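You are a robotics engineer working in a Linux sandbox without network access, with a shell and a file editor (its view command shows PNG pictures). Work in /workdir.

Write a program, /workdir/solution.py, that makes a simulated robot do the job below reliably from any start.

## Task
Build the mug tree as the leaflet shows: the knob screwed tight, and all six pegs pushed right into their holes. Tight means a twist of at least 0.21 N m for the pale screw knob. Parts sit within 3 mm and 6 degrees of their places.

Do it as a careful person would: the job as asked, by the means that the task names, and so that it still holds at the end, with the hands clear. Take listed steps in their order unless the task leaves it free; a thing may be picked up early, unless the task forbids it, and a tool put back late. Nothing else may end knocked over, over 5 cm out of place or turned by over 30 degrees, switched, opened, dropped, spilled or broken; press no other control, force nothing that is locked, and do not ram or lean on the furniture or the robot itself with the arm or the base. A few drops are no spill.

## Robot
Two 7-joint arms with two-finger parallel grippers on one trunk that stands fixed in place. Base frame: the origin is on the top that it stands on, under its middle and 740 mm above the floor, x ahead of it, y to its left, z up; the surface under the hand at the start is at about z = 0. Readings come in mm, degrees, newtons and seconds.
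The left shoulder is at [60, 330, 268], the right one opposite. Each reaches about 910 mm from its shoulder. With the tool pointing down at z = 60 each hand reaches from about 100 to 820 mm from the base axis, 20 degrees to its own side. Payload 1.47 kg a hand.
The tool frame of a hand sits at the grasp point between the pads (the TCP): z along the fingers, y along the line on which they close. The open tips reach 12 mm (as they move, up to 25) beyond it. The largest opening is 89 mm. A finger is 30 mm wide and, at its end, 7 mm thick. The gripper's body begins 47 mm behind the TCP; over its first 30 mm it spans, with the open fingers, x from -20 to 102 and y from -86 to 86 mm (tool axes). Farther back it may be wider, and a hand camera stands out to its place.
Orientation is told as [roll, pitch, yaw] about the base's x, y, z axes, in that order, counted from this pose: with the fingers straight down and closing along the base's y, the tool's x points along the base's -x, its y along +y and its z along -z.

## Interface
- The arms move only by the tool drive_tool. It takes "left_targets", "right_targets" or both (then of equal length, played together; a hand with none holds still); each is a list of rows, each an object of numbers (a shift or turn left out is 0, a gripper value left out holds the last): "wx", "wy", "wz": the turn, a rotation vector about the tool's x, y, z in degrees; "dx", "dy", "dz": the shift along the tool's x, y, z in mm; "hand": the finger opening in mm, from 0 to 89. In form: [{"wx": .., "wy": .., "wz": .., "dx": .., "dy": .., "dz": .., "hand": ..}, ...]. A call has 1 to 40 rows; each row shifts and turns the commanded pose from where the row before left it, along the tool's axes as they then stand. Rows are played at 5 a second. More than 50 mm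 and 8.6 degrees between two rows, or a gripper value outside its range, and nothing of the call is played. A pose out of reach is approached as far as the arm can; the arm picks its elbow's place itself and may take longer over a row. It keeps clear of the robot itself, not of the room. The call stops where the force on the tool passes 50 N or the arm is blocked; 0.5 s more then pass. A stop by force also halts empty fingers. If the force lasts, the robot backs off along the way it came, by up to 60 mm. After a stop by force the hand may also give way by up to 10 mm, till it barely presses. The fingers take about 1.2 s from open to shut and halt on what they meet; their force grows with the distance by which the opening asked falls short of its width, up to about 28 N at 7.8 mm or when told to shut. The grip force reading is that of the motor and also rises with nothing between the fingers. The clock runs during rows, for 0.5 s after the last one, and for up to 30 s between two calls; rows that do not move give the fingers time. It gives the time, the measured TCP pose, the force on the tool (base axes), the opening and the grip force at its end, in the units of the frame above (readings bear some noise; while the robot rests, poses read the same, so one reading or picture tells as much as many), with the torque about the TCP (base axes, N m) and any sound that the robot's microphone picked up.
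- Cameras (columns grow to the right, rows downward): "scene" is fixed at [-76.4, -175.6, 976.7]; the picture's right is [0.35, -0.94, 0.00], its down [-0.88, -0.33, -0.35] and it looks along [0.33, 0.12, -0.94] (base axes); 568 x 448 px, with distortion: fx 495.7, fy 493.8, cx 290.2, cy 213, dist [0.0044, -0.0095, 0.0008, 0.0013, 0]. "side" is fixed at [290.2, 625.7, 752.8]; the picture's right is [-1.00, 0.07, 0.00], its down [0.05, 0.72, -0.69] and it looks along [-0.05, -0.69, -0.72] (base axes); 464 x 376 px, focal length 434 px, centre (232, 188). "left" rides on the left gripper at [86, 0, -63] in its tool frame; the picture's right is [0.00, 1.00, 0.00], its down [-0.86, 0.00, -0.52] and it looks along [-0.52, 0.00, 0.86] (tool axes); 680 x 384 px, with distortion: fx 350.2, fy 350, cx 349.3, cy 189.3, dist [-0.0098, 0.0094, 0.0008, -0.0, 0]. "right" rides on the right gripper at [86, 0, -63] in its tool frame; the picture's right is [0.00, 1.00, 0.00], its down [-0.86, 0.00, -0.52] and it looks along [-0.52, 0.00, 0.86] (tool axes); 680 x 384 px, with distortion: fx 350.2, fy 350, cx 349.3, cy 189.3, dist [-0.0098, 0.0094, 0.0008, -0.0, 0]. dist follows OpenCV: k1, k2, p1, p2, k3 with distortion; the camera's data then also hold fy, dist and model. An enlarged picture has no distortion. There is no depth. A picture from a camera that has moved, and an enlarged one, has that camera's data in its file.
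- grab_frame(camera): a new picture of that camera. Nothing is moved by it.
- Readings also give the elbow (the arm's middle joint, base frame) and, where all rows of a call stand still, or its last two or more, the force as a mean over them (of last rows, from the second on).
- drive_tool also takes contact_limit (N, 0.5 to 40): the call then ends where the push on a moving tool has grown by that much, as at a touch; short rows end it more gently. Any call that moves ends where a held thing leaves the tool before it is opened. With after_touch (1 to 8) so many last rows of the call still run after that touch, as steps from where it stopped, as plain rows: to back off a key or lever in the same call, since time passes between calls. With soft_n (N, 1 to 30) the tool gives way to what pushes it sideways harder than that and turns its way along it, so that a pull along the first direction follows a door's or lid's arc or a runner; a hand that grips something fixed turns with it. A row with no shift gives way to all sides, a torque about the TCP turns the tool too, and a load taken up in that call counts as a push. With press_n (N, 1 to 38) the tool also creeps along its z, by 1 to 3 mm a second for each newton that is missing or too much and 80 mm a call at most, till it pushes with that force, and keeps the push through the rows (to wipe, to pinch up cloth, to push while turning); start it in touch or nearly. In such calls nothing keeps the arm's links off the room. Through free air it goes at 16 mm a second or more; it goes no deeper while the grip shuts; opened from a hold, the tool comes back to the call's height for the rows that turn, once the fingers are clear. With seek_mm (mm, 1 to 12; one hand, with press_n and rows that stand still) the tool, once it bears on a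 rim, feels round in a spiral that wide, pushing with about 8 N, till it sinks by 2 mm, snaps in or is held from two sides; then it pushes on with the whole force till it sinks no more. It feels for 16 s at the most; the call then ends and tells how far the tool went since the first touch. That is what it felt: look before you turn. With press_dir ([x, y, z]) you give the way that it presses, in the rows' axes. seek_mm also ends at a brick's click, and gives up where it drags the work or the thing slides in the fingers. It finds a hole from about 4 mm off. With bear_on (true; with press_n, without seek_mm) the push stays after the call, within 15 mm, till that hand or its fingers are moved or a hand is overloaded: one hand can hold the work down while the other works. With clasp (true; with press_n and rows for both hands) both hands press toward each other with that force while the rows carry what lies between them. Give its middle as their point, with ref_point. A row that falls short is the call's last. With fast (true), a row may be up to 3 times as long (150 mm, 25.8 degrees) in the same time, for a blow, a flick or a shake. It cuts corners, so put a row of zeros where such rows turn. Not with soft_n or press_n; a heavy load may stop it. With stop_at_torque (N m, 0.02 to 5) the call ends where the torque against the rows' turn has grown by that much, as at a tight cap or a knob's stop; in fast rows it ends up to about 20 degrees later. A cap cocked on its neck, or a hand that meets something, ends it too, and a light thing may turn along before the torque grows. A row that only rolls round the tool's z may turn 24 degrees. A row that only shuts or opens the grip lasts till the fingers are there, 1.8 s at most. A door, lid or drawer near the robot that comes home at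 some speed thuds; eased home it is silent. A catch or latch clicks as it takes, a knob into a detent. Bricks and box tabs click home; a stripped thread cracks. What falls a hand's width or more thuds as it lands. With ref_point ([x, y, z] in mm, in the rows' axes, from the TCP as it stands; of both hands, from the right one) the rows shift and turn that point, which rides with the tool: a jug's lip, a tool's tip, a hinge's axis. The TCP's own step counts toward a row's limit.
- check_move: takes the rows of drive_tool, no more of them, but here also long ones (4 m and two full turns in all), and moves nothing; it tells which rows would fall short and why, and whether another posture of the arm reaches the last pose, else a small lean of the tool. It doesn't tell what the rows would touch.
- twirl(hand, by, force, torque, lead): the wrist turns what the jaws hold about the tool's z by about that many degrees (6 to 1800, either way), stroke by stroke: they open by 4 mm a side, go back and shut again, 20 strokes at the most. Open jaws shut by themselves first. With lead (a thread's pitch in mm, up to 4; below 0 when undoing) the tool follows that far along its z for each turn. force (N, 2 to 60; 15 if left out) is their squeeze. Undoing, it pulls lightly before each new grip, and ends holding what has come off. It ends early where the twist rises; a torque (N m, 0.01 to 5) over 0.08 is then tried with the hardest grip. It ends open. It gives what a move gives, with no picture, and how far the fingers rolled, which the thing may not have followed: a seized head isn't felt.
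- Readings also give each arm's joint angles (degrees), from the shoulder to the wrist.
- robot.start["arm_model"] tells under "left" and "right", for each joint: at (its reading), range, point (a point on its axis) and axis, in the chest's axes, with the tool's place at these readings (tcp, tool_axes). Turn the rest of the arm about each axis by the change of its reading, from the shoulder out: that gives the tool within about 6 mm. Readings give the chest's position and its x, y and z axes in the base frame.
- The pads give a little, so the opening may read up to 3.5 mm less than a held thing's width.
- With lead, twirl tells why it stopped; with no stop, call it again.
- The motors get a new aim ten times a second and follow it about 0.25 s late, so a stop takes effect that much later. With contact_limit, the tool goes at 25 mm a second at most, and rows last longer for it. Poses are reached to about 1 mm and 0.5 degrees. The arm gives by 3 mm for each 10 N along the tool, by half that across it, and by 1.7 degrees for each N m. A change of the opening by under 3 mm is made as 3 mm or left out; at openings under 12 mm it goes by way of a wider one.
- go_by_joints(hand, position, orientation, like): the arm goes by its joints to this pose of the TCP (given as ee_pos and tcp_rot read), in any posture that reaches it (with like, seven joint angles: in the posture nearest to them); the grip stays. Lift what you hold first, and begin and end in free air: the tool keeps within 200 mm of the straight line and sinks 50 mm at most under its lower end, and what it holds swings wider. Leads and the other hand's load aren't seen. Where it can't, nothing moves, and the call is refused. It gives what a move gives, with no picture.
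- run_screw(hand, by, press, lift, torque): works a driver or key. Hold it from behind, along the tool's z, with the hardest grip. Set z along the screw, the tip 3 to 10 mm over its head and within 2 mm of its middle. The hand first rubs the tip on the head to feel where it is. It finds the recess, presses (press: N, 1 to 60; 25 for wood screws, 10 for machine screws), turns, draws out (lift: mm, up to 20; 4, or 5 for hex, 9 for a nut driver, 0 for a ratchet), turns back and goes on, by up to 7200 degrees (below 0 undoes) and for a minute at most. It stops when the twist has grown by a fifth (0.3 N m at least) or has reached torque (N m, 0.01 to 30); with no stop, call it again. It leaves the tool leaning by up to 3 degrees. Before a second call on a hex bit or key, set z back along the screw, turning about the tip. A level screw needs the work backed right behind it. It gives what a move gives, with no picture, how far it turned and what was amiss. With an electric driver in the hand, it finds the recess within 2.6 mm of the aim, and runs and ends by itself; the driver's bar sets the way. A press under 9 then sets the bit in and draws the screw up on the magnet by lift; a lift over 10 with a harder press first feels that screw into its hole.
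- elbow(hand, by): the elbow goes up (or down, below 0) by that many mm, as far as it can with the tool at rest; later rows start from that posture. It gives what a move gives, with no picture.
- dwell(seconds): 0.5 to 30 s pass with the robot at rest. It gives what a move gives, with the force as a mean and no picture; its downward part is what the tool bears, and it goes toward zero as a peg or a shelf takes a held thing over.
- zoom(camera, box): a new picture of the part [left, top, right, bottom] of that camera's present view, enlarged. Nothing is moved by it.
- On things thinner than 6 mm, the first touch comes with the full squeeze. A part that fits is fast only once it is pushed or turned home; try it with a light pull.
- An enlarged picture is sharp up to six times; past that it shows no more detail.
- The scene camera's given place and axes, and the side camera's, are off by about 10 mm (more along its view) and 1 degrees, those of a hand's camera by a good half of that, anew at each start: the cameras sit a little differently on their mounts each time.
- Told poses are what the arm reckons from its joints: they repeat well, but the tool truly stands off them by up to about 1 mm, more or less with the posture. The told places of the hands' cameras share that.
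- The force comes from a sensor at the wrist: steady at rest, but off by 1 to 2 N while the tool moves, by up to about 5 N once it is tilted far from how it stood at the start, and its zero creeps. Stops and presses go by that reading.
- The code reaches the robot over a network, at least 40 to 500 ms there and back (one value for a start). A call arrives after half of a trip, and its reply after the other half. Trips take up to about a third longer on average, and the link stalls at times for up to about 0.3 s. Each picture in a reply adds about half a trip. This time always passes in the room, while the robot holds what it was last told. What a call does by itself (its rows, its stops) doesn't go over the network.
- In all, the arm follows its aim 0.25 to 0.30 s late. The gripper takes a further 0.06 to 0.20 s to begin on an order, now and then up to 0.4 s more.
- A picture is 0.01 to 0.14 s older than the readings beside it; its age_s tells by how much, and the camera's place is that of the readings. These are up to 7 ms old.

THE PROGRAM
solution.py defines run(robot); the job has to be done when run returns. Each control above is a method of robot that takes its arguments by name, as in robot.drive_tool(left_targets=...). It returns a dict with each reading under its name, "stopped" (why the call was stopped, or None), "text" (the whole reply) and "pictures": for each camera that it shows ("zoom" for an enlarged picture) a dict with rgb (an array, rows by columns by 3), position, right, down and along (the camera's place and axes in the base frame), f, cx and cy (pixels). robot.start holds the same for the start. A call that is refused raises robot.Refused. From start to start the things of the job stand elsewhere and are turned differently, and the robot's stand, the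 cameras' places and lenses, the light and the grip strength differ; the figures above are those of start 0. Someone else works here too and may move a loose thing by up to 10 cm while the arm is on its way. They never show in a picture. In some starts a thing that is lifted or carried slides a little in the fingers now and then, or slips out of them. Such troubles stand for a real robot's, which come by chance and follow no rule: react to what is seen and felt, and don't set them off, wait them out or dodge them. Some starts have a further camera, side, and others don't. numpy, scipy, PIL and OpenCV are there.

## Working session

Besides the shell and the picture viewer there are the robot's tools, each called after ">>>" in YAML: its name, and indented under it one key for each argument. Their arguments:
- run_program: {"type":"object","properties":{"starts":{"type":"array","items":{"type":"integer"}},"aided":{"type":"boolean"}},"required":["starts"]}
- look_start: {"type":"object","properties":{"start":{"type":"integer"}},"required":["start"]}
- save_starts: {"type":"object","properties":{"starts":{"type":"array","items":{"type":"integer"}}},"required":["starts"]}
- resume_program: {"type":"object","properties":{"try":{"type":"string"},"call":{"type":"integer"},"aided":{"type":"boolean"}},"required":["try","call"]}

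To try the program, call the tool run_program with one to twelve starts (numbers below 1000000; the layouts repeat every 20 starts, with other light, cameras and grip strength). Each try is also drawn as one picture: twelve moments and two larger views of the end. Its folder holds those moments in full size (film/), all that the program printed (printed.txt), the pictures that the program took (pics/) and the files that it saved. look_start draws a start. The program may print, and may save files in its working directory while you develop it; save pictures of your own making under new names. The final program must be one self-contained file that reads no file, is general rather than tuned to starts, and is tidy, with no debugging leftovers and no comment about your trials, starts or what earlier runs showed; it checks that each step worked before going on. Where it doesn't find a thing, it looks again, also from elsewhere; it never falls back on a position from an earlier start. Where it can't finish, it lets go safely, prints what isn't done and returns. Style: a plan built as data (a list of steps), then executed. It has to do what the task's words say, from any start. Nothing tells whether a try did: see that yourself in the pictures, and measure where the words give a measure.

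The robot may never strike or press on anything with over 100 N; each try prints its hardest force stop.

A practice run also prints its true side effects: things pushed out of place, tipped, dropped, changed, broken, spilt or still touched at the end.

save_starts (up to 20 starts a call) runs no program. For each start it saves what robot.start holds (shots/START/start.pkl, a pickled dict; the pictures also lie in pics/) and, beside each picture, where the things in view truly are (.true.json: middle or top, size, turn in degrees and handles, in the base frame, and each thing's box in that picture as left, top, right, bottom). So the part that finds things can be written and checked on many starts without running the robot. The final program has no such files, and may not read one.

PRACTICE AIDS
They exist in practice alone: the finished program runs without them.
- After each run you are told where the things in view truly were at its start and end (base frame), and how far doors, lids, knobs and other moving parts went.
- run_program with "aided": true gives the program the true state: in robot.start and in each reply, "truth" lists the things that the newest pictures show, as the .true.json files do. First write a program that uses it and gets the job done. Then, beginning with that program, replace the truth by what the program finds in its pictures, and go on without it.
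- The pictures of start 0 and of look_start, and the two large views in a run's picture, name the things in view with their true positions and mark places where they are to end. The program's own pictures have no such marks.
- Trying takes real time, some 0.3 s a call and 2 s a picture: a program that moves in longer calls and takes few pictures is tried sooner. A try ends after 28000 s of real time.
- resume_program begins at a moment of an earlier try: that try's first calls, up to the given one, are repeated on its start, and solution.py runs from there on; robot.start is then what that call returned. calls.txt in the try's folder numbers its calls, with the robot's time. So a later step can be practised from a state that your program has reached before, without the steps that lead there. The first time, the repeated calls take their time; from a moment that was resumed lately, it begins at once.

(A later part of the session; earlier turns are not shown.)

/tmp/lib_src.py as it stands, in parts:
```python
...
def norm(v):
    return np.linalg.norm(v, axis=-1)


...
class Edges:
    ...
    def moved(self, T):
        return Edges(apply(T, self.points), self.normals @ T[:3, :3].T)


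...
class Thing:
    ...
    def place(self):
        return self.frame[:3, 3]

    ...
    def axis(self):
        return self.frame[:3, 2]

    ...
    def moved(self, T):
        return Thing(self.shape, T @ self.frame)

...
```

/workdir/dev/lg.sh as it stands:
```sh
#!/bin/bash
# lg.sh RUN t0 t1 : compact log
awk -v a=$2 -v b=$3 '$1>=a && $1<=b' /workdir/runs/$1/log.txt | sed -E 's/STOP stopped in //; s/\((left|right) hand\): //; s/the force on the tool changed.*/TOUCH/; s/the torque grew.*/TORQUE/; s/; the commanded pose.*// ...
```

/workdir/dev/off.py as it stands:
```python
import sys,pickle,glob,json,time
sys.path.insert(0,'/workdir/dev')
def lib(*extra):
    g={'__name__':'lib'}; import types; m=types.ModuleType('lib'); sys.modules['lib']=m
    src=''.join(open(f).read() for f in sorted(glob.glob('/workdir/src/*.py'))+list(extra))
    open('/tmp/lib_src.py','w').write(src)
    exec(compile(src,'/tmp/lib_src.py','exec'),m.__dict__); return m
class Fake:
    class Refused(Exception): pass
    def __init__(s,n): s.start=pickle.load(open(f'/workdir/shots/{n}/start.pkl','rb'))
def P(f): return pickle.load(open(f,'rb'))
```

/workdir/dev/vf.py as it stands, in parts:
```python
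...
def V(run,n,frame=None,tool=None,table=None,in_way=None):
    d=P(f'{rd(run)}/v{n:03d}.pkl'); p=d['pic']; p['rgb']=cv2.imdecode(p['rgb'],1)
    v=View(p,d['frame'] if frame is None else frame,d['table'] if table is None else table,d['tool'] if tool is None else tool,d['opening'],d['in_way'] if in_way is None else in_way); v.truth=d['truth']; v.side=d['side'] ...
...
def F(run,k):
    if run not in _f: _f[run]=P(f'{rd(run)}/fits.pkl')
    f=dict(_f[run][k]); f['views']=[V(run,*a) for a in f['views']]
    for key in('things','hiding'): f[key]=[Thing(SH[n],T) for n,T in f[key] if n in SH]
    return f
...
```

```bash
cd /workdir && grep -l press_head runs/*/log.txt; cat > dev/t48.py <<'EOF'
# per peg: travel of last push, measured proud, true proud
import sys,re; sys.path.insert(0,'/workdir/dev')
from vf import *
def vec(s): return np.array([float(x) for x in s.split()])
for run in sys.argv[1:]:
    lines=open(f'runs/{run}/log.txt').read().split('\n'); out=[]
    last=V(run,max(int(f[-7:-4]) for f in glob.glob(f'runs/{run}/v*.pkl')))
    for i,l in enumerate(lines):
        if 'measure_seated_peg' in l:
            k=int(re.search(r'fit#(\d+)',l)[1]); f=F(run,k); peg=f['things'][0]; seen=peg.moved(f['motion']); v=f['views'][0]
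            pushes=[x for x in lines[max(0,i-8):i] if 'push_in' in x]
            ps=[vec(re.search(r' p\[([^]]*)\]',x)[1]) for x in pushes]; Fs=[vec(re.search(r' F\[([^]]*)\]',x)[1]) for x in pushes]
            trav=[round(float((a-b)@peg.axis),1) for a,b in zip(ps,ps[1:])]
            T=v.truth; foot=[t for t in T if 'hub' in t['name'] and abs(t['centre'][2]+5.5-peg.place[2]-14)<25]
            tp=min([t for t in T if t['name'].endswith('peg')],key=lambda t:norm(np.array(t['centre'])-peg.middle))
            c=np.array(tp['centre'])-np.array(foot[0]['centre']); tr=(norm(c[:2])-49.3)*.78+(c[2]-20.3)*.62
            d=seen.place-peg.place; dm=seen.middle-peg.middle
            print(run[-3:],k,'trav',trav,'stop',['STOP' in x for x in pushes][1:],'F',(Fs[-1]-Fs[0])@peg.axis.round(1),'proud %.1f'%(d@peg.axis),'side %.1f'%norm(np.cross(dm,peg.axis)),'true %.1f'%tr,tp['tilt'],'<<<' if tr>1.2 else '')
EOF
python3 dev/t48.py $(cd runs; ls -d 024_*) | sed -E 's/(F -?[0-9]+\.[0-9])[0-9e-]*/\1/'
```

```text
102 75 trav [22.1, 7.4] stop [False, False] F 8.2 proud 0.7 side 1.5 true 0.6 52 
102 89 trav [20.6, 8.0] stop [False, False] F 8.1 proud 1.1 side 1.9 true -0.0 52 
102 103 trav [22.8, 7.1] stop [False, False] F 3.6 proud 0.4 side 1.7 true 0.5 52 
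102 116 trav [21.8, 7.5] stop [False, False] F 8.9 proud 0.4 side 2.2 true -0.4 52 
102 130 trav [21.7, 8.6, 0.2] stop [False, False, False] F 9.6 proud -0.4 side 1.8 true -0.2 52 
102 144 trav [21.6, 7.6] stop [False, False] F 6.9 proud -0.2 side 1.3 true -0.1 52 
104 70 trav [20.7, 9.3] stop [False, False] F 7.4 proud 0.4 side 1.6 true 0.0 52 
104 84 trav [20.4, 9.4] stop [False, False] F 5.7 proud -0.1 side 1.9 true 0.6 51 
104 98 trav [20.6, 8.9] stop [False, False] F 7.6 proud 0.4 side 1.8 true 0.0 52 
104 112 trav [22.2, 7.5] stop [False, False] F 5.6 proud -0.2 side 2.2 true -0.5 52 
104 126 trav [20.8, 8.7] stop [False, False] F 5.9 proud -0.0 side 1.7 true 0.4 52 
104 140 trav [21.4, 9.6] stop [False, True] F 0.9 proud 0.1 side 1.8 true -0.4 52 
105 70 trav [20.2, 9.0] stop [False, False] F 10.5 proud 1.1 side 2.5 true 0.5 52 
105 84 trav [21.0, 7.8] stop [False, False] F 8.0 proud 1.6 side 2.0 true 0.1 52 
105 98 trav [22.2, 7.8] stop [False, False] F 5.8 proud 2.5 side 1.7 true 0.6 51 
105 112 trav [22.5, 6.5] stop [False, False] F 5.0 proud 0.8 side 2.3 true -0.0 52 
105 126 trav [21.7, 6.7] stop [False, False] F 6.2 proud 1.4 side 2.0 true -0.6 52 
105 140 trav [20.4, 8.7] stop [False, False] F 4.7 proud 1.0 side 1.8 true 0.6 52 
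106 76 trav [21.4, 8.1] stop [False, False] F 7.1 proud 0.6 side 1.6 true 0.2 51 
106 90 trav [19.1, 8.7] stop [False, False] F 8.4 proud 1.3 side 1.4 true 0.4 51 
106 104 trav [20.4, 8.3] stop [False, False] F 7.8 proud 0.2 side 1.7 true -0.0 52 
106 118 trav [20.6, 8.7] stop [False, False] F 9.4 proud -0.1 side 2.1 true 0.5 52 
106 132 trav [22.5, 5.1] stop [False, True] F -0.1 proud 1.1 side 3.2 true -0.0 52 
106 146 trav [21.1, 5.3] stop [False, True] F -0.1 proud 3.0 side 1.7 true 3.2 52 <<<
107 67 trav [20.8, 7.8] stop [False, False] F 10.3 proud -0.4 side 1.3 true 0.1 51 
107 81 trav [21.4, 7.7] stop [False, False] F 4.3 proud -0.3 side 1.2 true 0.4 51 
107 95 trav [20.7, 8.7] stop [False, False] F 5.8 proud -0.7 side 1.0 true 0.7 51 
107 108 trav [20.1, 8.7] stop [False, True] F 0.2 proud 1.8 side 2.2 true -0.1 52 
107 122 trav [21.1, 7.8] stop [False, False] F 11.2 proud 1.5 side 1.3 true 0.7 52 
107 136 trav [21.1, 8.2] stop [False, False] F 9.6 proud -0.4 side 1.2 true 0.1 51 
108 76 trav [21.4, 7.3] stop [False, False] F 9.0 proud 0.2 side 2.1 true 0.4 52 
108 90 trav [22.7, 7.2] stop [False, False] F 7.3 proud 0.5 side 2.3 true -0.4 52 
108 104 trav [20.7, 8.0] stop [False, False] F 8.1 proud 0.6 side 1.7 true -0.7 52 
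108 117 trav [20.6, 9.1] stop [False, False] F 9.1 proud 0.3 side 1.7 true -0.5 52 
108 131 trav [19.5, 9.3] stop [False, False] F 6.1 proud 0.2 side 2.2 true 0.1 52 
108 145 trav [22.0, 7.2] stop [False, False] F 6.6 proud 0.7 side 2.3 true 0.3 52 
109 77 trav [21.5, 9.0] stop [False, False] F 5.0 proud -0.5 side 1.7 true 0.4 52 
109 143 trav [21.5, 8.8] stop [False, False] F 5.8 proud 0.6 side 2.0 true 0.2 52 
109 157 trav [21.0, 8.7] stop [False, False] F 10.3 proud 0.2 side 1.2 true 0.2 52 
109 171 trav [20.6, 9.5] stop [False, False] F 3.9 proud -0.4 side 1.7 true 0.1 52 
109 292 trav [20.3, 1.2, 11.7] stop [False, True, True] F 0.5 proud 0.9 side 2.0 true 0.2 52 
109 398 trav [22.2, 8.9] stop [False, False] F 7.8 proud 0.6 side 2.0 true 0.1 52 
110 69 trav [19.9, 9.3] stop [False, False] F 7.7 proud 0.1 side 1.7 true 0.1 52 
110 83 trav [20.3, 8.9] stop [False, False] F 6.7 proud -0.1 side 1.1 true 0.8 52 
110 97 trav [20.7, 9.0] stop [False, False] F 5.7 proud -0.2 side 2.0 true 0.8 52 
110 110 trav [21.7, 8.9] stop [False, False] F 10.5 proud -0.9 side 1.6 true 0.4 52 
110 124 trav [20.8, 9.0] stop [False, False] F 7.9 proud -0.2 side 1.5 true 0.4 52 
110 138 trav [21.6, 8.8] stop [False, False] F 9.1 proud -0.5 side 2.0 true -0.2 52 
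111 75 trav [21.0, 7.6] stop [False, False] F 8.5 proud 0.9 side 2.1 true 0.8 51 
111 89 trav [22.1, 7.1] stop [False, False] F 8.0 proud 1.9 side 1.6 true 0.1 52 
111 103 trav [19.9, 8.6] stop [False, False] F 7.2 proud 2.2 side 1.9 true 0.1 51 
111 117 trav [21.1, 7.1] stop [False, False] F 9.3 proud 1.9 side 1.7 true 0.1 52 
111 131 trav [21.7, 8.4] stop [False, False] F 8.4 proud 0.2 side 2.2 true 0.1 51 
111 145 trav [21.3, 8.3] stop [False, False] F 7.7 proud -0.1 side 2.4 true -0.5 52 
113 89 trav [21.1, 7.9] stop [False, False] F 12.3 proud 0.9 side 2.3 true -0.1 52 
113 103 trav [20.2, 8.6] stop [False, True] F 0.4 proud 1.0 side 1.9 true -0.4 52 
113 117 trav [21.2, 8.1] stop [False, False] F 10.6 proud 0.5 side 1.6 true 0.2 52 
113 131 trav [21.8, 7.6] stop [False, False] F 9.4 proud 0.1 side 2.4 true 0.4 52 
113 145 trav [19.0, 9.4] stop [False, False] F 8.7 proud 0.5 side 2.3 true 0.2 52 
113 159 trav [21.2, 7.8] stop [False, False] F 10.0 proud 0.4 side 2.1 true -0.0 52 
114 75 trav [20.4, 8.1] stop [False, False] F 10.3 proud 1.0 side 2.7 true 0.2 52 
114 89 trav [21.9, 7.3] stop [False, False] F 6.7 proud 1.7 side 2.0 true 0.1 52 
114 103 trav [19.5, 8.8] stop [False, False] F 8.3 proud 1.2 side 2.0 true -0.1 52 
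114 116 trav [21.6, 7.6] stop [False, False] F 8.0 proud 0.7 side 1.4 true 0.3 52 
114 130 trav [21.1, 7.3] stop [False, True] F 0.7 proud 1.3 side 1.5 true 0.1 52 
114 144 trav [17.6, 11.1] stop [False, False] F 10.9 proud 1.1 side 2.0 true -0.3 52 
118 69 trav [21.4, 7.1] stop [False, False] F 9.1 proud 1.2 side 2.0 true 0.7 51 
118 83 trav [21.3, 7.4] stop [False, False] F 8.0 proud 0.4 side 1.9 true -0.3 52 
118 97 trav [20.2, 7.6] stop [False, False] F 10.2 proud 1.3 side 1.9 true -0.1 52 
118 110 trav [20.6, 8.2] stop [False, True] F 2.3 proud 0.5 side 2.2 true 0.1 52 
118 124 trav [21.0, 8.0] stop [False, False] F 10.1 proud 0.6 side 1.1 true 0.2 52 
118 138 trav [21.2, 7.9] stop [False, True] F 0.7 proud 0.0 side 1.6 true -0.3 52 
```

```bash
cd /workdir && W=150 dev/lg.sh 024_start109 575 704 | grep -vE "measure_holes|measure_held$|PIC"
```

```text
 577.7 l present_hole>turn_tree>roll n8 p[205.9 -26.2 304.2] F[1.3 -1.7 0.] tw0.04 o30.0 
 579.5 l present_hole>turn_tree>set_fingers n1 p[205.9 -26.1 304.2] F[1.2 -2. 0.1] tw-0.08 o30.0 
 580.8 l present_hole>turn_tree>bear_down n2 {'press_n': 12.0, 'press_dir': [0.0, 0.0, 1.0], 'bear_on': True} p[205.9 -26.2 304.3] F[-1.9 4.3 13.5] tw
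 587.4 r take>go>travel n16 p[199.7 -211.5 169.] F[-0.3 -0.4 1.] tw0.01 o30.0 
 587.4 fit#79 inspect>confirm>settle v[61] ['peg'] d[-1.5 4.4 0.] r[0. 0. 0.] -> [199.2 -206.2 8.] yaw0.0 ag0.98 n101
 591.6 r take>steer n3 p[200. -206.4 135.4] F[-0.3 -0.6 1.1] tw0.01 o30.0 
 595.6 r take>steer n3 c5 p[199.4 -205.1 83.2] F[-0.6 -0.6 1.1] tw0.01 o30.0 
 596.9 r take>steer n2 c5 p[198.8 -207. 73.1] F[0. -0.5 1.] tw0.01 o30.0 
 596.9 fit#80 take>confirm>settle v[62] ['peg'] d[-0.2 0.3 0.] r[0. 0. 0.] -> [199.1 -205.9 8.] yaw0.0 ag1.00 n74
 599.0 r fetch>take>set_fingers n1 p[198.9 -206.9 73.3] F[0.1 -0.3 0.9] tw0.01 o14.1 
 600.9 r fetch>take n5 p[199.1 -206.4 103.4] F[-0.5 -0.4 0.8] tw0.01 o14.1 
 602.4 r fetch>take n3 p[198.5 -206. 163.1] F[-0.5 -0.8 1.1] tw-0.00 o14.1 
 607.0 r fit_peg>go>travel n16 p[271.9 -124.8 204.5] F[-0.2 -0.4 1.1] tw0.01 o14.1 
 607.0 held v63 peg [-0.9 -0. 17.8] -> [-0.9 -0.1 18.6] turn0.2 ag0.98
 607.0 fit#82 fit_peg>sight_hole>measure_hub v[64] ['hub'] d[1.6 -0.2 -1.] r[0. 0. 0.] -> [207.2 -25.7 97.] yaw-55.6 ag1.00 n102
 611.0 r fit_peg>steer n6 p[243.2 -114.8 183.7] F[-0.3 -0.4 1.1] tw0.03 o14.1 
 611.0 held v65 peg [-0.9 -0.1 18.6] -> [-1. -0.1 18.9] turn0.1 ag1.00
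 611.0 fit#87 fit_peg>sight_hole>measure_hub v[66] ['hub'] d[-0.3 -0.2 -1.] r[0. 0. 0.] -> [206.8 -25.9 97.] yaw-67.5 ag0.96 n93
 614.2 r push_in>steer n2 p[239.7 -106.7 172.3] F[-0.1 -0.8 1.5] tw0.02 o14.1 
 616.8 r fit_peg>push_in n16 c7 p[236.4 -99.8 170.6] F[0.5 -1.8 -1.5] tw0.03 o14.1 row 9 TOUCH
 618.6 r fit_peg>push_in n4 p[244.6 -120.6 190.7] F[0. -0.6 1.] tw0.01 o14.1 
 618.6 held v67 peg [-1. -0.1 18.9] -> [-1.1 -0. 19.1] turn0.2 ag1.00
 618.6 fit#92 fit_peg>sight_hole>measure_hub v[68] ['hub'] d[-0. -0.6 -1.5] r[0. 0. 0.] -> [206.8 -26.6 96.5] yaw-67.5 ag0.97 n97
 621.6 r fit_peg>steer n1 p[242.8 -116.2 184.2] F[-0.2 -0.5 1.5] tw0.03 o14.1 
 621.6 held v69 peg [-1.1 -0. 19.1] -> [-1.2 -0. 19.2] turn0.1 ag1.00
 621.6 fit#97 fit_peg>sight_hole>measure_hub v[70] ['hub'] d[-0.2 0.6 -0.7] r[0. 0. 0.] -> [206.6 -26. 97.3] yaw-67.6 ag0.98 n92
 624.7 r push_in>steer n2 p[240.1 -108.1 171.1] F[-0.2 -0.7 1.5] tw0.02 o14.1 
 627.9 r fit_peg>push_in n17 c7 p[235.2 -98.1 168.4] F[1. -1.5 -2.1] tw0.03 o14.1 row 12 TOUCH
 630.0 r fit_peg>push_in n6 p[244.4 -121.7 190.6] F[-0.3 -0.6 1.2] tw0.02 o14.1 
 630.0 held v71 peg [-1.2 -0. 19.2] -> [-1.3 0. 19.1] turn0.3 ag0.98
 630.0 fit#102 fit_peg>sight_hole>measure_hub v[72] ['hub'] d[0.8 0. -0.9] r[0. 0. 0.] -> [207.4 -26. 97.1] yaw-67.6 ag0.97 n96
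 632.9 r fit_peg>steer n1 p[243.9 -116.1 184.6] F[0.2 -0.7 1.7] tw0.02 o14.1 
 632.9 held v73 peg [-1.3 0. 19.1] -> [-1.4 0. 19.3] turn0.1 ag1.00
 632.9 fit#107 fit_peg>sight_hole>measure_hub v[74] ['hub'] d[-0. 0.1 -1.] r[0. 0. 0.] -> [207.3 -25.9 97.] yaw-67.6 ag0.96 n91
 636.0 r push_in>steer n2 p[239.1 -107.1 173.2] F[-0.1 -0.8 1.4] tw0.02 o14.1 
 638.5 r fit_peg>push_in n16 c7 p[237.1 -100.1 171.1] F[0.6 -2.1 -1.4] tw0.02 o14.1 row 8 TOUCH
 640.1 r fit_peg>push_in n4 p[245.3 -120.6 192.2] F[-0.2 -0.6 1.1] tw0.02 o14.1 
 640.1 held v75 peg [-1.4 0. 19.3] -> [-1.4 0. 19.4] turn0.1 ag1.00
 640.1 fit#112 fit_peg>sight_hole>measure_hub v[76] ['hub'] d[-0.1 -0.1 -0.5] r[0. 0. 0.] -> [207.3 -26. 97.5] yaw-67.6 ag0.97 n98
 643.0 r fit_peg>steer n1 p[243.6 -115.9 185.] F[-0.2 -0.6 1.9] tw0.03 o14.1 
 643.0 held v77 peg [-1.4 0. 19.4] -> [-1.5 0. 19.5] turn0.0 ag1.00
 643.0 fit#117 fit_peg>sight_hole>measure_hub v[78] ['hub'] d[-0.2 0.2 -0.8] r[0. 0. 0.] -> [207. -25.8 97.2] yaw-67.1 ag0.96 n92
 646.3 r push_in>steer n2 p[239.9 -106.9 172.3] F[-0.4 -0.5 1.8] tw0.01 o14.1 
 648.8 r fit_peg>push_in n16 c7 p[238.9 -101.1 171.6] F[0.6 -1.8 -1.3] tw0.01 o14.1 row 8 TOUCH
 650.5 r fit_peg>push_in n4 p[247. -120.1 190.6] F[0.1 -0.7 1.6] tw0.01 o14.1 
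 650.5 held v79 peg [-1.5 0. 19.5] -> [-1.6 0. 19.6] turn0.1 ag1.00
 650.5 fit#122 fit_peg>sight_hole>measure_hub v[80] ['hub'] d[0.2 -0.2 -0.8] r[0. 0. 0.] -> [207.3 -26. 97.2] yaw-67.6 ag0.96 n102
 653.4 r fit_peg>steer n1 p[243.3 -116.3 185.2] F[0. -0.4 1.2] tw0.01 o14.1 
 653.4 held v81 peg [-1.6 0. 19.6] -> [-1.6 0.1 19.7] turn0.0 ag1.00
 653.4 fit#127 fit_peg>sight_hole>measure_hub v[82] ['hub'] d[-0.3 0.4 -0.7] r[0. 0. 0.] -> [207. -25.6 97.3] yaw-67.3 ag0.96 n92
 656.4 r push_in>steer n2 p[238.4 -108.3 172.3] F[-0.2 -0.4 1.7] tw0.03 o14.1 
 658.9 r fit_peg>push_in n16 c7 p[236.1 -101.7 171.6] F[2.2 -3.1 -1.7] tw0.02 o14.1 row 8 TOUCH
 660.5 r fit_peg>push_in n4 p[244.6 -120.8 190.8] F[-0.2 -0.7 1.3] tw0.01 o14.1 
 660.5 !!!!! Trouble the peg does not go into its hole
 662.3 l recover>stand_off>set_fingers n1 p[205.4 -25.5 297.9] F[1. 0.4 0.3] tw-0.01 o54.9 
 663.8 l recover>stand_off n3 p[206.3 -25.4 367.8] F[0.9 0.1 0.] tw0.00 o54.9 
 666.1 l recover>stand_off n0 {'seconds': 1.5} p[206.3 -25.6 367.5] F[0.9 0. 0.] tw-0.00 o54.9 
 666.1 r recover>stand_off n0 {'seconds': 1.5} p[244.4 -120.6 190.7] F[-0.2 -0.6 1.2] tw0.01 o14.1 
 669.9 r go>park>travel n12 p[321.7 -430.7 408.3] F[-0.7 -0.3 0.8] tw0.01 o14.1 
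 671.5 l reach_for_knob>go>travel n1 p[207. -25.9 369.9] F[0.7 -0.2 -0.2] tw-0.01 o54.9 
 671.5 fit#131 reach_for_knob>over_knob>measure_tree v[83] ['hub', 'collar', 'knob'] d[-2.4 -1.4 0.2] r[0. 0. 0.] -> [204.6 -27.1 200.2] yaw113.3 ag0.
 673.1 l reach_for_knob>steer n1 p[204.6 -26.7 347.4] F[0.6 -0.3 0.2] tw-0.00 o54.9 
 675.7 l reach_for_knob>steer n3 c5 p[204.6 -27.1 304.8] F[0.6 0.2 0.1] tw-0.00 o54.9 
 677.8 l present_hole>turn_tree>set_fingers n1 p[204.8 -27. 305.] F[0.6 0.3 0.1] tw0.01 o54.9 
 677.8 fit#132 turn_tree>over_knob>measure_tree v[84] ['hub', 'collar', 'knob'] d[0.1 0. -0.5] r[0. 0. 0.] -> [204.7 -27. 199.5] yaw113.3 ag0.99 n273
 679.4 l turn_tree>steer n1 p[204.8 -27. 305.] F[0.6 0.3 0.1] tw-0.00 o54.9 
 681.3 l present_hole>turn_tree>set_fingers n1 p[204.6 -27.3 304.9] F[0.4 1.1 0.3] tw-0.01 o30.0 
 682.5 l present_hole>turn_tree>bear_down n2 {'press_n': 12.0, 'press_dir': [-0.0, 0.0, 1.0], 'bear_on': True} p[204.8 -27.6 304.9] F[-1.7 4.9 13.4] t
 686.4 r fit_peg>go>travel n13 p[249.4 -138.1 205.7] F[0.2 -0.6 1.2] tw0.02 o14.1 
 686.4 held v85 peg [-1.6 0.1 19.7] -> [-1.7 0.1 19.5] turn0.1 ag1.00
 686.4 fit#134 fit_peg>sight_hole>measure_hub v[86] ['hub'] d[2.8 0.7 -0.7] r[0. 0. 0.] -> [207.5 -26.3 97.3] yaw-67.7 ag0.97 n101
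 690.3 r fit_peg>steer n5 p[243.1 -115.9 184.4] F[-0.2 -0.9 1.6] tw0.02 o14.1 
 690.3 held v87 peg [-1.7 0.1 19.5] -> [-1.7 0.1 19.6] turn0.0 ag1.00
 690.3 fit#139 fit_peg>sight_hole>measure_hub v[88] ['hub'] d[-0.3 -0.2 -1.2] r[0. 0. 0.] -> [207.2 -26.6 96.8] yaw-67.5 ag0.97 n93
 693.5 r push_in>steer n2 p[240.2 -107.9 172.9] F[-0.3 -0.7 1.1] tw0.01 o14.1 
 697.5 r fit_peg>push_in n16 c7 p[232.9 -91.5 160.8] F[1. -0.8 0.9] tw0.01 o14.1 
 699.2 r fit_peg>push_in n4 c13 p[230.5 -85. 155.4] F[1.1 -6. 4.] tw0.02 o14.1 
 701.0 r fit_peg>release>set_fingers n1 p[230.4 -85.1 155.3] F[-0.1 -0.3 1.2] tw0.01 o30.0 
 703.1 r fit_peg n6 p[254.5 -136.5 202.] F[-0.3 -0.7 1.] tw0.01 o30.0 
 703.1 fit#143 fit_peg>measure_seated_peg v[89] ['peg'] d[-0.4 -1.9 -0.9] r[2.2 0.3 -0.7] -> [211.9 -38.3 113.6] yaw-66.9 ag1.00 n99
 703.1 ===== lower peg 3
```

```bash
cd /workdir && W=150 dev/lg.sh 024_start109 860 1312 | grep -E "push_in|!!!|====|seated|travel" | sed 's/ tw.*o14\.[0-9]//'
```

```text
 873.4 r take>go>travel n12 p[283.5 -322.2 145.9] F[-0.3 -0.4 1.4] tw-0.01 o30.0 
 889.6 r fit_peg>go>travel n12 p[287.5 -117.4 303.2] F[-0.3 -1.1 1.2] 
 896.1 r push_in>steer n2 p[268.5 -94.2 271.1] F[-0.3 -0.7 1.2] 
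 899.2 r fit_peg>push_in n16 c7 p[261.8 -87.8 267.9] F[-0.5 -1.4 0.9] row 12 TOUCH
 901.3 r fit_peg>push_in n6 p[276.8 -106.2 288.6] F[-0.6 -0.9 1.3] 
 907.4 r push_in>steer n2 p[267.9 -94.8 270.3] F[-0.3 -0.7 1.5] 
 910.5 r fit_peg>push_in n16 c7 p[263.6 -88.4 267.] F[-0.5 -2.1 0.3] row 11 TOUCH
 912.5 r fit_peg>push_in n6 p[278.3 -106.6 288.] F[-0.7 -0.8 1.] 
 918.7 r push_in>steer n2 p[268.6 -94.2 272.] F[-0.7 -0.9 1.3] 
 921.4 r fit_peg>push_in n16 c7 p[263.8 -88.7 270.2] F[0.1 -2.4 -1.5] row 9 TOUCH
 923.0 r fit_peg>push_in n4 p[277.5 -105.2 289.5] F[-0.5 -0.9 0.9] 
 929.3 r push_in>steer n2 p[268.6 -94.2 271.] F[-0.2 -0.8 1.1] 
 932.4 r fit_peg>push_in n16 c7 p[263.9 -87.8 268.1] F[1. -2.9 0.3] row 11 TOUCH
 934.5 r fit_peg>push_in n6 p[278.1 -105.7 288.9] F[-0.1 -0.8 0.8] 
 940.4 r push_in>steer n2 p[266.6 -95.4 271.1] F[-0.5 -1.1 1.2] 
 944.5 r fit_peg>push_in n16 c7 p[255.7 -82.1 259.8] F[-2.1 -2. 2.6] 
 946.1 r fit_peg>push_in n4 c13 p[254.9 -80.7 258.5] F[-0.7 -0.9 1.6] row 4 TOUCH
 947.7 r fit_peg>push_in n5 c13 p[254.3 -80.1 257.6] F[-0.8 -1.5 2.] row 4 TOUCH
 950.3 r fit_peg>push_in n8 p[276.9 -107.9 287.7] F[-0.6 -0.9 1.6] 
 950.3 !!!!! Trouble the peg does not go into its hole
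 959.1 r go>park>travel n11 p[319.8 -429.8 410.7] F[-0.7 -0.6 0.9] 
 960.8 l reach_for_knob>go>travel n1 p[205.6 -33.3 370.3] F[0.9 0.1 -0.4] tw-0.00 o54.3 
 975.4 r fit_peg>go>travel n10 p[287.8 -116.1 305.] F[-0.6 -0.8 1.4] 
 982.3 r push_in>steer n2 p[268.6 -92.5 272.8] F[-0.5 -0.8 1.2] 
 985.0 r fit_peg>push_in n16 c7 p[263.6 -87.4 271.7] F[-0.2 -1.7 -0.7] row 9 TOUCH
 986.7 r fit_peg>push_in n4 p[277.1 -103.7 291.] F[-0.5 -0.6 0.7] 
 993.0 r push_in>steer n2 p[268.7 -93.4 272.8] F[-0.7 -0.8 1.5] 
 996.0 r fit_peg>push_in n16 c7 p[264.4 -86.9 271.3] F[1.5 -2.6 0.1] row 11 TOUCH
 998.0 r fit_peg>push_in n6 p[278.3 -103.9 290.9] F[-0.8 -0.9 1.5] 
1004.6 r push_in>steer n2 p[266.6 -92.9 274.7] F[-0.4 -0.9 1.4] 
1007.4 r fit_peg>push_in n17 c7 p[263.1 -87.8 271.8] F[0.9 -2.9 0.1] row 10 TOUCH
1009.1 r fit_peg>push_in n4 p[276.6 -104.5 290.6] F[-0.8 -1.1 1.1] 
1015.4 r push_in>steer n2 p[269.3 -91.8 272.9] F[-0.7 -1.4 1.2] 
1018.1 r fit_peg>push_in n16 c7 p[265. -86.8 272.8] F[1.3 -2.8 0.7] row 9 TOUCH
1019.8 r fit_peg>push_in n4 p[278.3 -103. 291.5] F[-1.1 -1. 1.2] 
1026.3 r push_in>steer n2 p[267.8 -93.5 273.2] F[-0.7 -1.1 1.3] 
1028.9 r fit_peg>push_in n16 c7 p[263.8 -87.7 271.8] F[1.5 -1.8 -3.] row 9 TOUCH
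1030.6 r fit_peg>push_in n4 p[277.3 -104.4 291.5] F[-1.1 -0.9 1.2] 
1030.6 !!!!! Trouble the peg does not go into its hole
1040.4 l go>park>travel n14 p[317.4 430.4 411.8] F[1.1 -0.2 0.] tw0.02 o54.3 
1045.8 r set_down>go>travel n16 p[377.2 6.5 115.1] F[-1.3 -1. 1.6] 
1058.7 r go>park>travel n15 p[316.8 -428.6 410.7] F[-0.1 -0.6 1.4] tw-0.00 o30.0 
1063.0 l reach_for_knob>go>travel n14 p[206.1 -34.7 371.6] F[1.1 -0.1 0.1] tw0.02 o54.3 
1083.2 r take>go>travel n14 p[407.7 0.8 153.4] F[-0.6 -1.1 0.8] tw0.01 o30.0 
1100.9 r fit_peg>go>travel n16 p[287.6 -115.8 305.8] F[-0.4 -1. 1.3] 
1107.7 r push_in>steer n2 p[268.6 -96.2 274.7] F[-0.2 -1.3 1.3] 
1111.7 r fit_peg>push_in n16 c7 p[258. -82.4 263.9] F[-0.9 -4.1 5.] 
1113.4 r fit_peg>push_in n5 c13 p[257.8 -81.9 262.7] F[-0.5 -1.1 1.1] row 4 TOUCH
1115.7 r fit_peg>push_in n5 c13 p[251.1 -75.2 255.8] F[-0.5 -2.1 1.7] row 5 TOUCH
1119.3 fit#292 fit_peg>measure_seated_peg v[163] ['peg'] d[1.9 -0.9 -0.8] r[1. 1.7 0.8] -> [214.7 -44.1 215.7] yaw-50.5 ag0.99 n126
1119.3 ===== upper peg 3
1124.2 r turn_tree>park>travel n10 p[318.8 -431.2 408.7] F[-1. -0.9 0.9] tw-0.00 o30.0 
1154.0 r take>go>travel n9 p[273.8 -239.7 144.3] F[-1. -1.2 1.9] tw0.01 o30.0 
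1169.7 r fit_peg>go>travel n9 p[267.6 -135.5 301.3] F[-0.7 -1.4 1.2] 
1176.5 r push_in>steer n2 p[253.8 -107. 269.8] F[-0.3 -1.3 1.4] 
1179.3 r fit_peg>push_in n16 c7 p[250.8 -100.6 268.] F[1.4 -3.4 0.4] row 10 TOUCH
1181.3 r fit_peg>push_in n6 p[260.4 -121.7 287.7] F[-0.6 -1.3 0.9] 
1187.7 r push_in>steer n2 p[253.4 -108.5 268.8] F[-0.4 -1.6 1.] 
1190.9 r fit_peg>push_in n16 c7 p[250.1 -100.7 265.4] F[0.3 -2.8 0.9] row 12 TOUCH
1192.9 r fit_peg>push_in n6 p[259.7 -123. 287.2] F[-0.5 -1.6 1.3] 
1199.4 r push_in>steer n2 p[252.7 -107.3 270.6] F[-0.4 -1.6 1.2] 
1202.3 r fit_peg>push_in n17 c7 p[251.5 -100.9 268.6] F[1.1 -3.2 0.4] row 11 TOUCH
1204.0 r fit_peg>push_in n4 p[260.6 -121.4 288.5] F[-0.2 -1.2 1.4] 
1210.4 r push_in>steer n2 p[254.2 -107.9 269.9] F[0.1 -1.8 1.3] 
1213.3 r fit_peg>push_in n16 c7 p[251.3 -100.9 267.2] F[1.6 -3.2 0.3] row 10 TOUCH
1215.4 r fit_peg>push_in n6 p[260.9 -121.7 287.4] F[-0.2 -1.3 1.7] 
1221.9 r push_in>steer n2 p[251.9 -109.1 270.2] F[-0.6 -1.1 1.2] 
1225.0 r fit_peg>push_in n16 c7 p[249. -101. 266.2] F[-0.3 -2.4 0.7] row 11 TOUCH
1227.0 r fit_peg>push_in n6 p[259.5 -122.7 287.1] F[-0.4 -1. 1.6] 
1227.0 !!!!! Trouble the peg does not go into its hole
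1236.0 r go>park>travel n11 p[319.5 -430.1 408.2] F[-0.8 -0.8 0.6] 
1237.5 l reach_for_knob>go>travel n1 p[205.7 -34.1 370.1] F[0.8 0.3 0.6] tw0.01 o54.9 
1251.6 r fit_peg>go>travel n10 p[267.5 -133.3 304.4] F[0. -1.1 1.4] 
1258.5 r push_in>steer n2 p[252.4 -106.9 273.1] F[-0.1 -1. 1.2] 
1261.2 r fit_peg>push_in n16 c7 p[249.4 -100.7 270.6] F[-0.2 -3.1 -0.5] row 10 TOUCH
1262.9 r fit_peg>push_in n4 p[258. -120.2 289.5] F[-0.2 -1. 1.] 
1269.4 r push_in>steer n2 p[252.9 -107.9 271.3] F[-0.4 -1.6 0.8] 
1272.3 r fit_peg>push_in n17 c7 p[250.6 -100.3 270.7] F[1.3 -3.4 0.9] row 10 TOUCH
1274.0 r fit_peg>push_in n4 p[259.5 -119.6 289.3] F[-0.2 -1.2 1.3] 
1280.5 r push_in>steer n2 p[252.4 -105.9 273.4] F[-0.3 -1.2 1.2] 
1283.2 r fit_peg>push_in n16 c7 p[250.5 -100.7 271.9] F[1.6 -3.2 0.2] row 9 TOUCH
1284.9 r fit_peg>push_in n4 p[258.7 -119.7 290.8] F[-0.2 -1.2 1.4] 
1291.2 r push_in>steer n2 p[253.8 -106.5 271.5] F[-0.4 -1.2 1.] 
1294.0 r fit_peg>push_in n17 c7 p[250.8 -100.1 271.6] F[1.2 -3.3 0.1] row 10 TOUCH
1295.7 r fit_peg>push_in n4 p[259.5 -119.8 290.9] F[-0.2 -1.3 1.] 
1302.0 r push_in>steer n2 p[251.3 -107.9 272.9] F[-0.4 -1.4 0.9] 
1306.3 r fit_peg>push_in n17 c7 p[243.8 -91. 260.4] F[-0.1 -0.7 3.1] 
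1307.9 r fit_peg>push_in n4 c13 p[240.9 -85. 254.5] F[0.2 -5.8 8.5] 
1311.9 fit#398 fit_peg>measure_seated_peg v[210] ['peg'] d[1.9 -0.4 -0.6] r[1.7 1.6 0.9] -> [211.8 -46.6 216.2] yaw-65.1 ag0.98 n115
1311.9 ===== hands clear
```

```bash
cd /workdir && for r in runs/02[0124]_*; do grep -hE "push_in>follow|fit_peg>push_in n1[0-9].*STOP" $r/log.txt | grep "contact_limit': 7" | grep STOP | wc -l | xargs echo -n " ${r##*/}:"; done; echo; W=150 dev/lg.sh 024_start113 215 290 | grep -vE "measure_held$|PIC"
```

```text
 020_start41: 0 020_start44: 0 020_start53: 0 021_start60: 20 021_start67: 0 021_start71: 19 021_start73: 4 022_start86: 0 022_start87: 0 022_start89: 0 022_start94: 4 022_start96: 0 022_start97: 0 022_start98: 0 022_start99: 5 024_start102: 0 024_start104: 0 024_start105: 0 024_start106: 0 024_start107: 0 024_start108: 0 024_start109: 23 024_start110: 0 024_start111: 0 024_start113: 0 024_start114: 0 024_start118: 0
 217.2 l fetch>take>set_fingers n1 p[422. 468.1 26.5] F[-0.1 0.3 0.3] tw-0.02 o35.6 
 218.9 l fetch>take n5 p[421.4 468.1 56.6] F[0.1 0.7 -0.6] tw-0.02 o35.6 
 220.3 l fetch>take n3 p[421.2 468. 115.8] F[0.2 0.7 -0.5] tw-0.02 o35.6 
 224.9 l sight_rod>go>travel n16 p[330.8 149.8 331.7] F[0.1 0.4 -1.] tw-0.02 o35.6 
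 224.9 held v31 collar [-0.4 0. 16.5] -> [-0.5 -0.1 16.6] turn0.0 ag0.85
 226.5 l stack>sight_rod n1 p[331.1 149.7 332.2] F[0.5 0.2 -0.4] tw-0.02 o35.6 
 228.2 l stack>sight_rod n4 p[269.2 201.2 332.1] F[0.7 0.3 -0.5] tw-0.02 o35.6 
 228.2 held v32 collar [-0.5 -0.1 16.6] -> [-0.4 -0.1 16.5] turn0.0 ag0.89
 228.2 fit#55 stack>sight_rod>measure_tree v[31, 32] ['rod', 'hub'] d[-0.5 -1.1 -0.8] r[0. 0. 0.] -> [300. 174.8 -0.8] yaw0.0 ag0.92 n343
 230.4 l thread>steer n3 p[300.5 174.6 330.1] F[-0.2 0.5 -0.5] tw-0.02 o35.6 
 231.7 l thread>steer n1 c8 p[300.2 175.6 318.7] F[0.3 0.6 0.] tw-0.02 o35.6 
 232.7 l thread>steer n1 c8 p[300.7 175.5 311.2] F[-0.1 0.5 0.1] tw-0.01 o35.6 
 234.7 l thread>sink n5 c8 p[301.3 174.5 305.4] F[0.1 0.5 0.5] tw-0.02 o35.6 row 5 TOUCH
 235.6 l stack>thread n1 p[301. 174.8 313.] F[0.2 0.5 -0.5] tw-0.02 o35.6 
 235.6 held v33 collar [-0.4 -0.1 16.5] -> [-0.4 -0. 16.4] turn0.0 ag0.89
 237.1 l thread>steer n1 c8 p[299.6 173.8 311.4] F[0.2 0.4 -0.4] tw-0.02 o35.6 
 239.1 l thread>sink n5 c8 p[300.3 174.1 305.2] F[0.4 0.6 0.4] tw-0.02 o35.6 row 5 TOUCH
 240.1 l stack>thread n1 p[298.8 173.6 312.8] F[-0.1 0.5 -0.4] tw-0.02 o35.6 
 240.1 held v34 collar [-0.4 -0. 16.4] -> [-0.4 -0. 16.4] turn0.0 ag0.89
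 241.5 l thread>steer n1 c8 p[302.2 176.4 312.1] F[0.1 -0.1 -0.2] tw-0.02 o35.6 
 243.2 l thread>sink n5 c8 p[302.5 176.1 307.2] F[0. 0.1 0.2] tw-0.01 o35.6 row 5 TOUCH
 244.2 l stack>thread n1 p[301.8 176.8 315.7] F[-0.1 0.5 -0.2] tw-0.02 o35.6 
 244.2 held v35 collar [-0.4 -0. 16.4] -> [-0.4 -0. 16.4] turn0.0 ag0.88
 245.9 l thread>steer n1 c8 p[301.3 173.9 310.6] F[0.6 0.3 -0.2] tw-0.02 o35.6 
 247.7 l thread>sink n5 c8 p[302.1 173.8 306.4] F[-0.5 0.6 0.4] tw-0.02 o35.6 row 5 TOUCH
 248.6 l stack>thread n1 p[301.8 174. 313.8] F[0. 0.2 -0.6] tw-0.02 o35.6 
 248.6 held v36 collar [-0.4 -0. 16.4] -> [-0.4 -0. 16.4] turn0.0 ag0.86
 250.2 l thread>steer n1 c8 p[298.7 175.6 311.4] F[0.1 0.6 -0.4] tw-0.02 o35.6 
 252.1 l thread>sink n5 c8 p[299.4 175.6 305.7] F[1.1 -0.3 1.5] tw-0.02 o35.6 row 5 TOUCH
 253.0 l stack>thread n1 p[299. 176.3 312.6] F[0.1 0.6 -0.5] tw-0.02 o35.6 
 253.0 held v37 collar [-0.4 -0. 16.4] -> [-0.5 -0. 16.4] turn0.0 ag0.86
 254.5 l stack>thread n1 p[298.6 176. 332.8] F[0.1 0.1 -0.2] tw-0.03 o35.6 
 254.5 !!!!! Trouble the collar misses the rod
 256.6 l sight_rod>go>travel n4 p[331. 149.6 331.6] F[-0.1 0.3 -0.2] tw-0.02 o35.6 
 256.6 held v38 collar [-0.5 -0. 16.4] -> [-0.6 -0.1 16.5] turn0.0 ag0.87
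 258.1 l stack>sight_rod n1 p[330.6 149.8 332.5] F[0. 0. -0.4] tw-0.03 o35.6 
 259.8 l stack>sight_rod n4 p[269.2 200.9 333.1] F[0. 0.4 -0.4] tw-0.02 o35.6 
 259.8 held v39 collar [-0.6 -0.1 16.5] -> [-0.4 -0.1 16.4] turn0.0 ag0.88
 259.8 fit#63 stack>sight_rod>measure_tree v[38, 39] ['rod', 'hub'] d[0.2 -0.3 -0.7] r[0. 0. 0.] -> [300.2 174.5 -0.7] yaw0.0 ag0.93 n342
 262.0 l thread>steer n3 p[300.1 174.7 329.2] F[0.1 0.6 -0.1] tw-0.02 o35.6 
 263.2 l thread>steer n1 c8 p[300.8 175.3 317.9] F[0.1 0.1 -0.4] tw-0.02 o35.6 
 264.3 l thread>steer n1 c8 p[300.6 174.9 311.5] F[0.3 0.4 -0.2] tw-0.01 o35.6 
 266.2 l thread>sink n5 c8 p[300.6 174.4 304.8] F[-1. 0.9 -0.1] tw-0.02 o35.6 row 5 TOUCH
 267.1 l stack>thread n1 p[300.5 174.5 312.8] F[0.1 0.2 0.1] tw-0.03 o35.6 
 267.1 held v40 collar [-0.4 -0.1 16.4] -> [-0.4 -0. 16.3] turn0.0 ag0.87
 268.7 l thread>steer n1 c8 p[299.3 173.3 311.2] F[0. 0.4 -0.5] tw-0.03 o35.6 
 270.5 l thread>sink n5 c8 p[300.1 173.3 305.7] F[0. 0.1 0.6] tw-0.02 o35.6 row 5 TOUCH
 271.6 l stack>thread n1 p[299.9 173.6 313.5] F[0.2 0.3 -0.4] tw-0.02 o35.6 
 271.6 held v41 collar [-0.4 -0. 16.3] -> [-0.4 -0. 16.3] turn0.0 ag0.86
 273.2 l thread>steer n1 c8 p[300.9 175.9 310.7] F[0.2 0.3 -0.5] tw-0.02 o35.6 
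 275.0 l thread>sink n5 c8 p[301.2 174.9 305.5] F[-0.1 0.4 0.5] tw-0.03 o35.6 row 5 TOUCH
 276.0 l stack>thread n1 p[301.7 176.5 313.2] F[0.2 0.3 -0.5] tw-0.03 o35.6 
 276.0 held v42 collar [-0.4 -0. 16.3] -> [-0.4 -0.1 16.3] turn0.0 ag0.91
 277.6 l thread>steer n1 c8 p[301.3 172.8 311.7] F[0.3 0.8 -0.5] tw-0.03 o35.6 
 279.3 l thread>sink n5 c8 p[301.2 173. 306.2] F[-0.6 1.1 0.9] tw-0.02 o35.6 row 5 TOUCH
 280.4 l stack>thread n1 p[300.9 173.1 314.5] F[0.3 0.5 -0.5] tw-0.03 o35.6 
 280.4 held v43 collar [-0.4 -0.1 16.3] -> [-0.5 -0. 16.3] turn0.0 ag0.85
 281.9 l thread>steer n1 c8 p[300.1 175.8 310.4] F[0.4 0.4 -0.2] tw-0.03 o35.6 
 283.7 l thread>sink n5 c8 p[299.6 175.2 298.3] F[1.8 -1.1 0.1] tw-0.02 o35.6 
 285.9 l thread>sink n3 c8 p[299.8 175.1 276.3] F[0.5 -0.2 0.5] tw-0.03 o35.6 row 3 TOUCH
 287.3 l stack>release>set_fingers n1 p[299.8 175.1 276.2] F[0.1 0.5 0.] tw-0.03 o59.5 
 289.3 l stack n6 p[300. 175.7 365.7] F[0.5 0.2 -0.4] tw-0.03 o59.5 
 289.3 fit#68 stack>see_seated v[44] ['collar'] d[-0.4 1. 0.7] r[0. 0. 0.] -> [299.8 175.5 250.7] yaw80.0 ag0.97 n93
 289.3 ===== knob onto its thread
```

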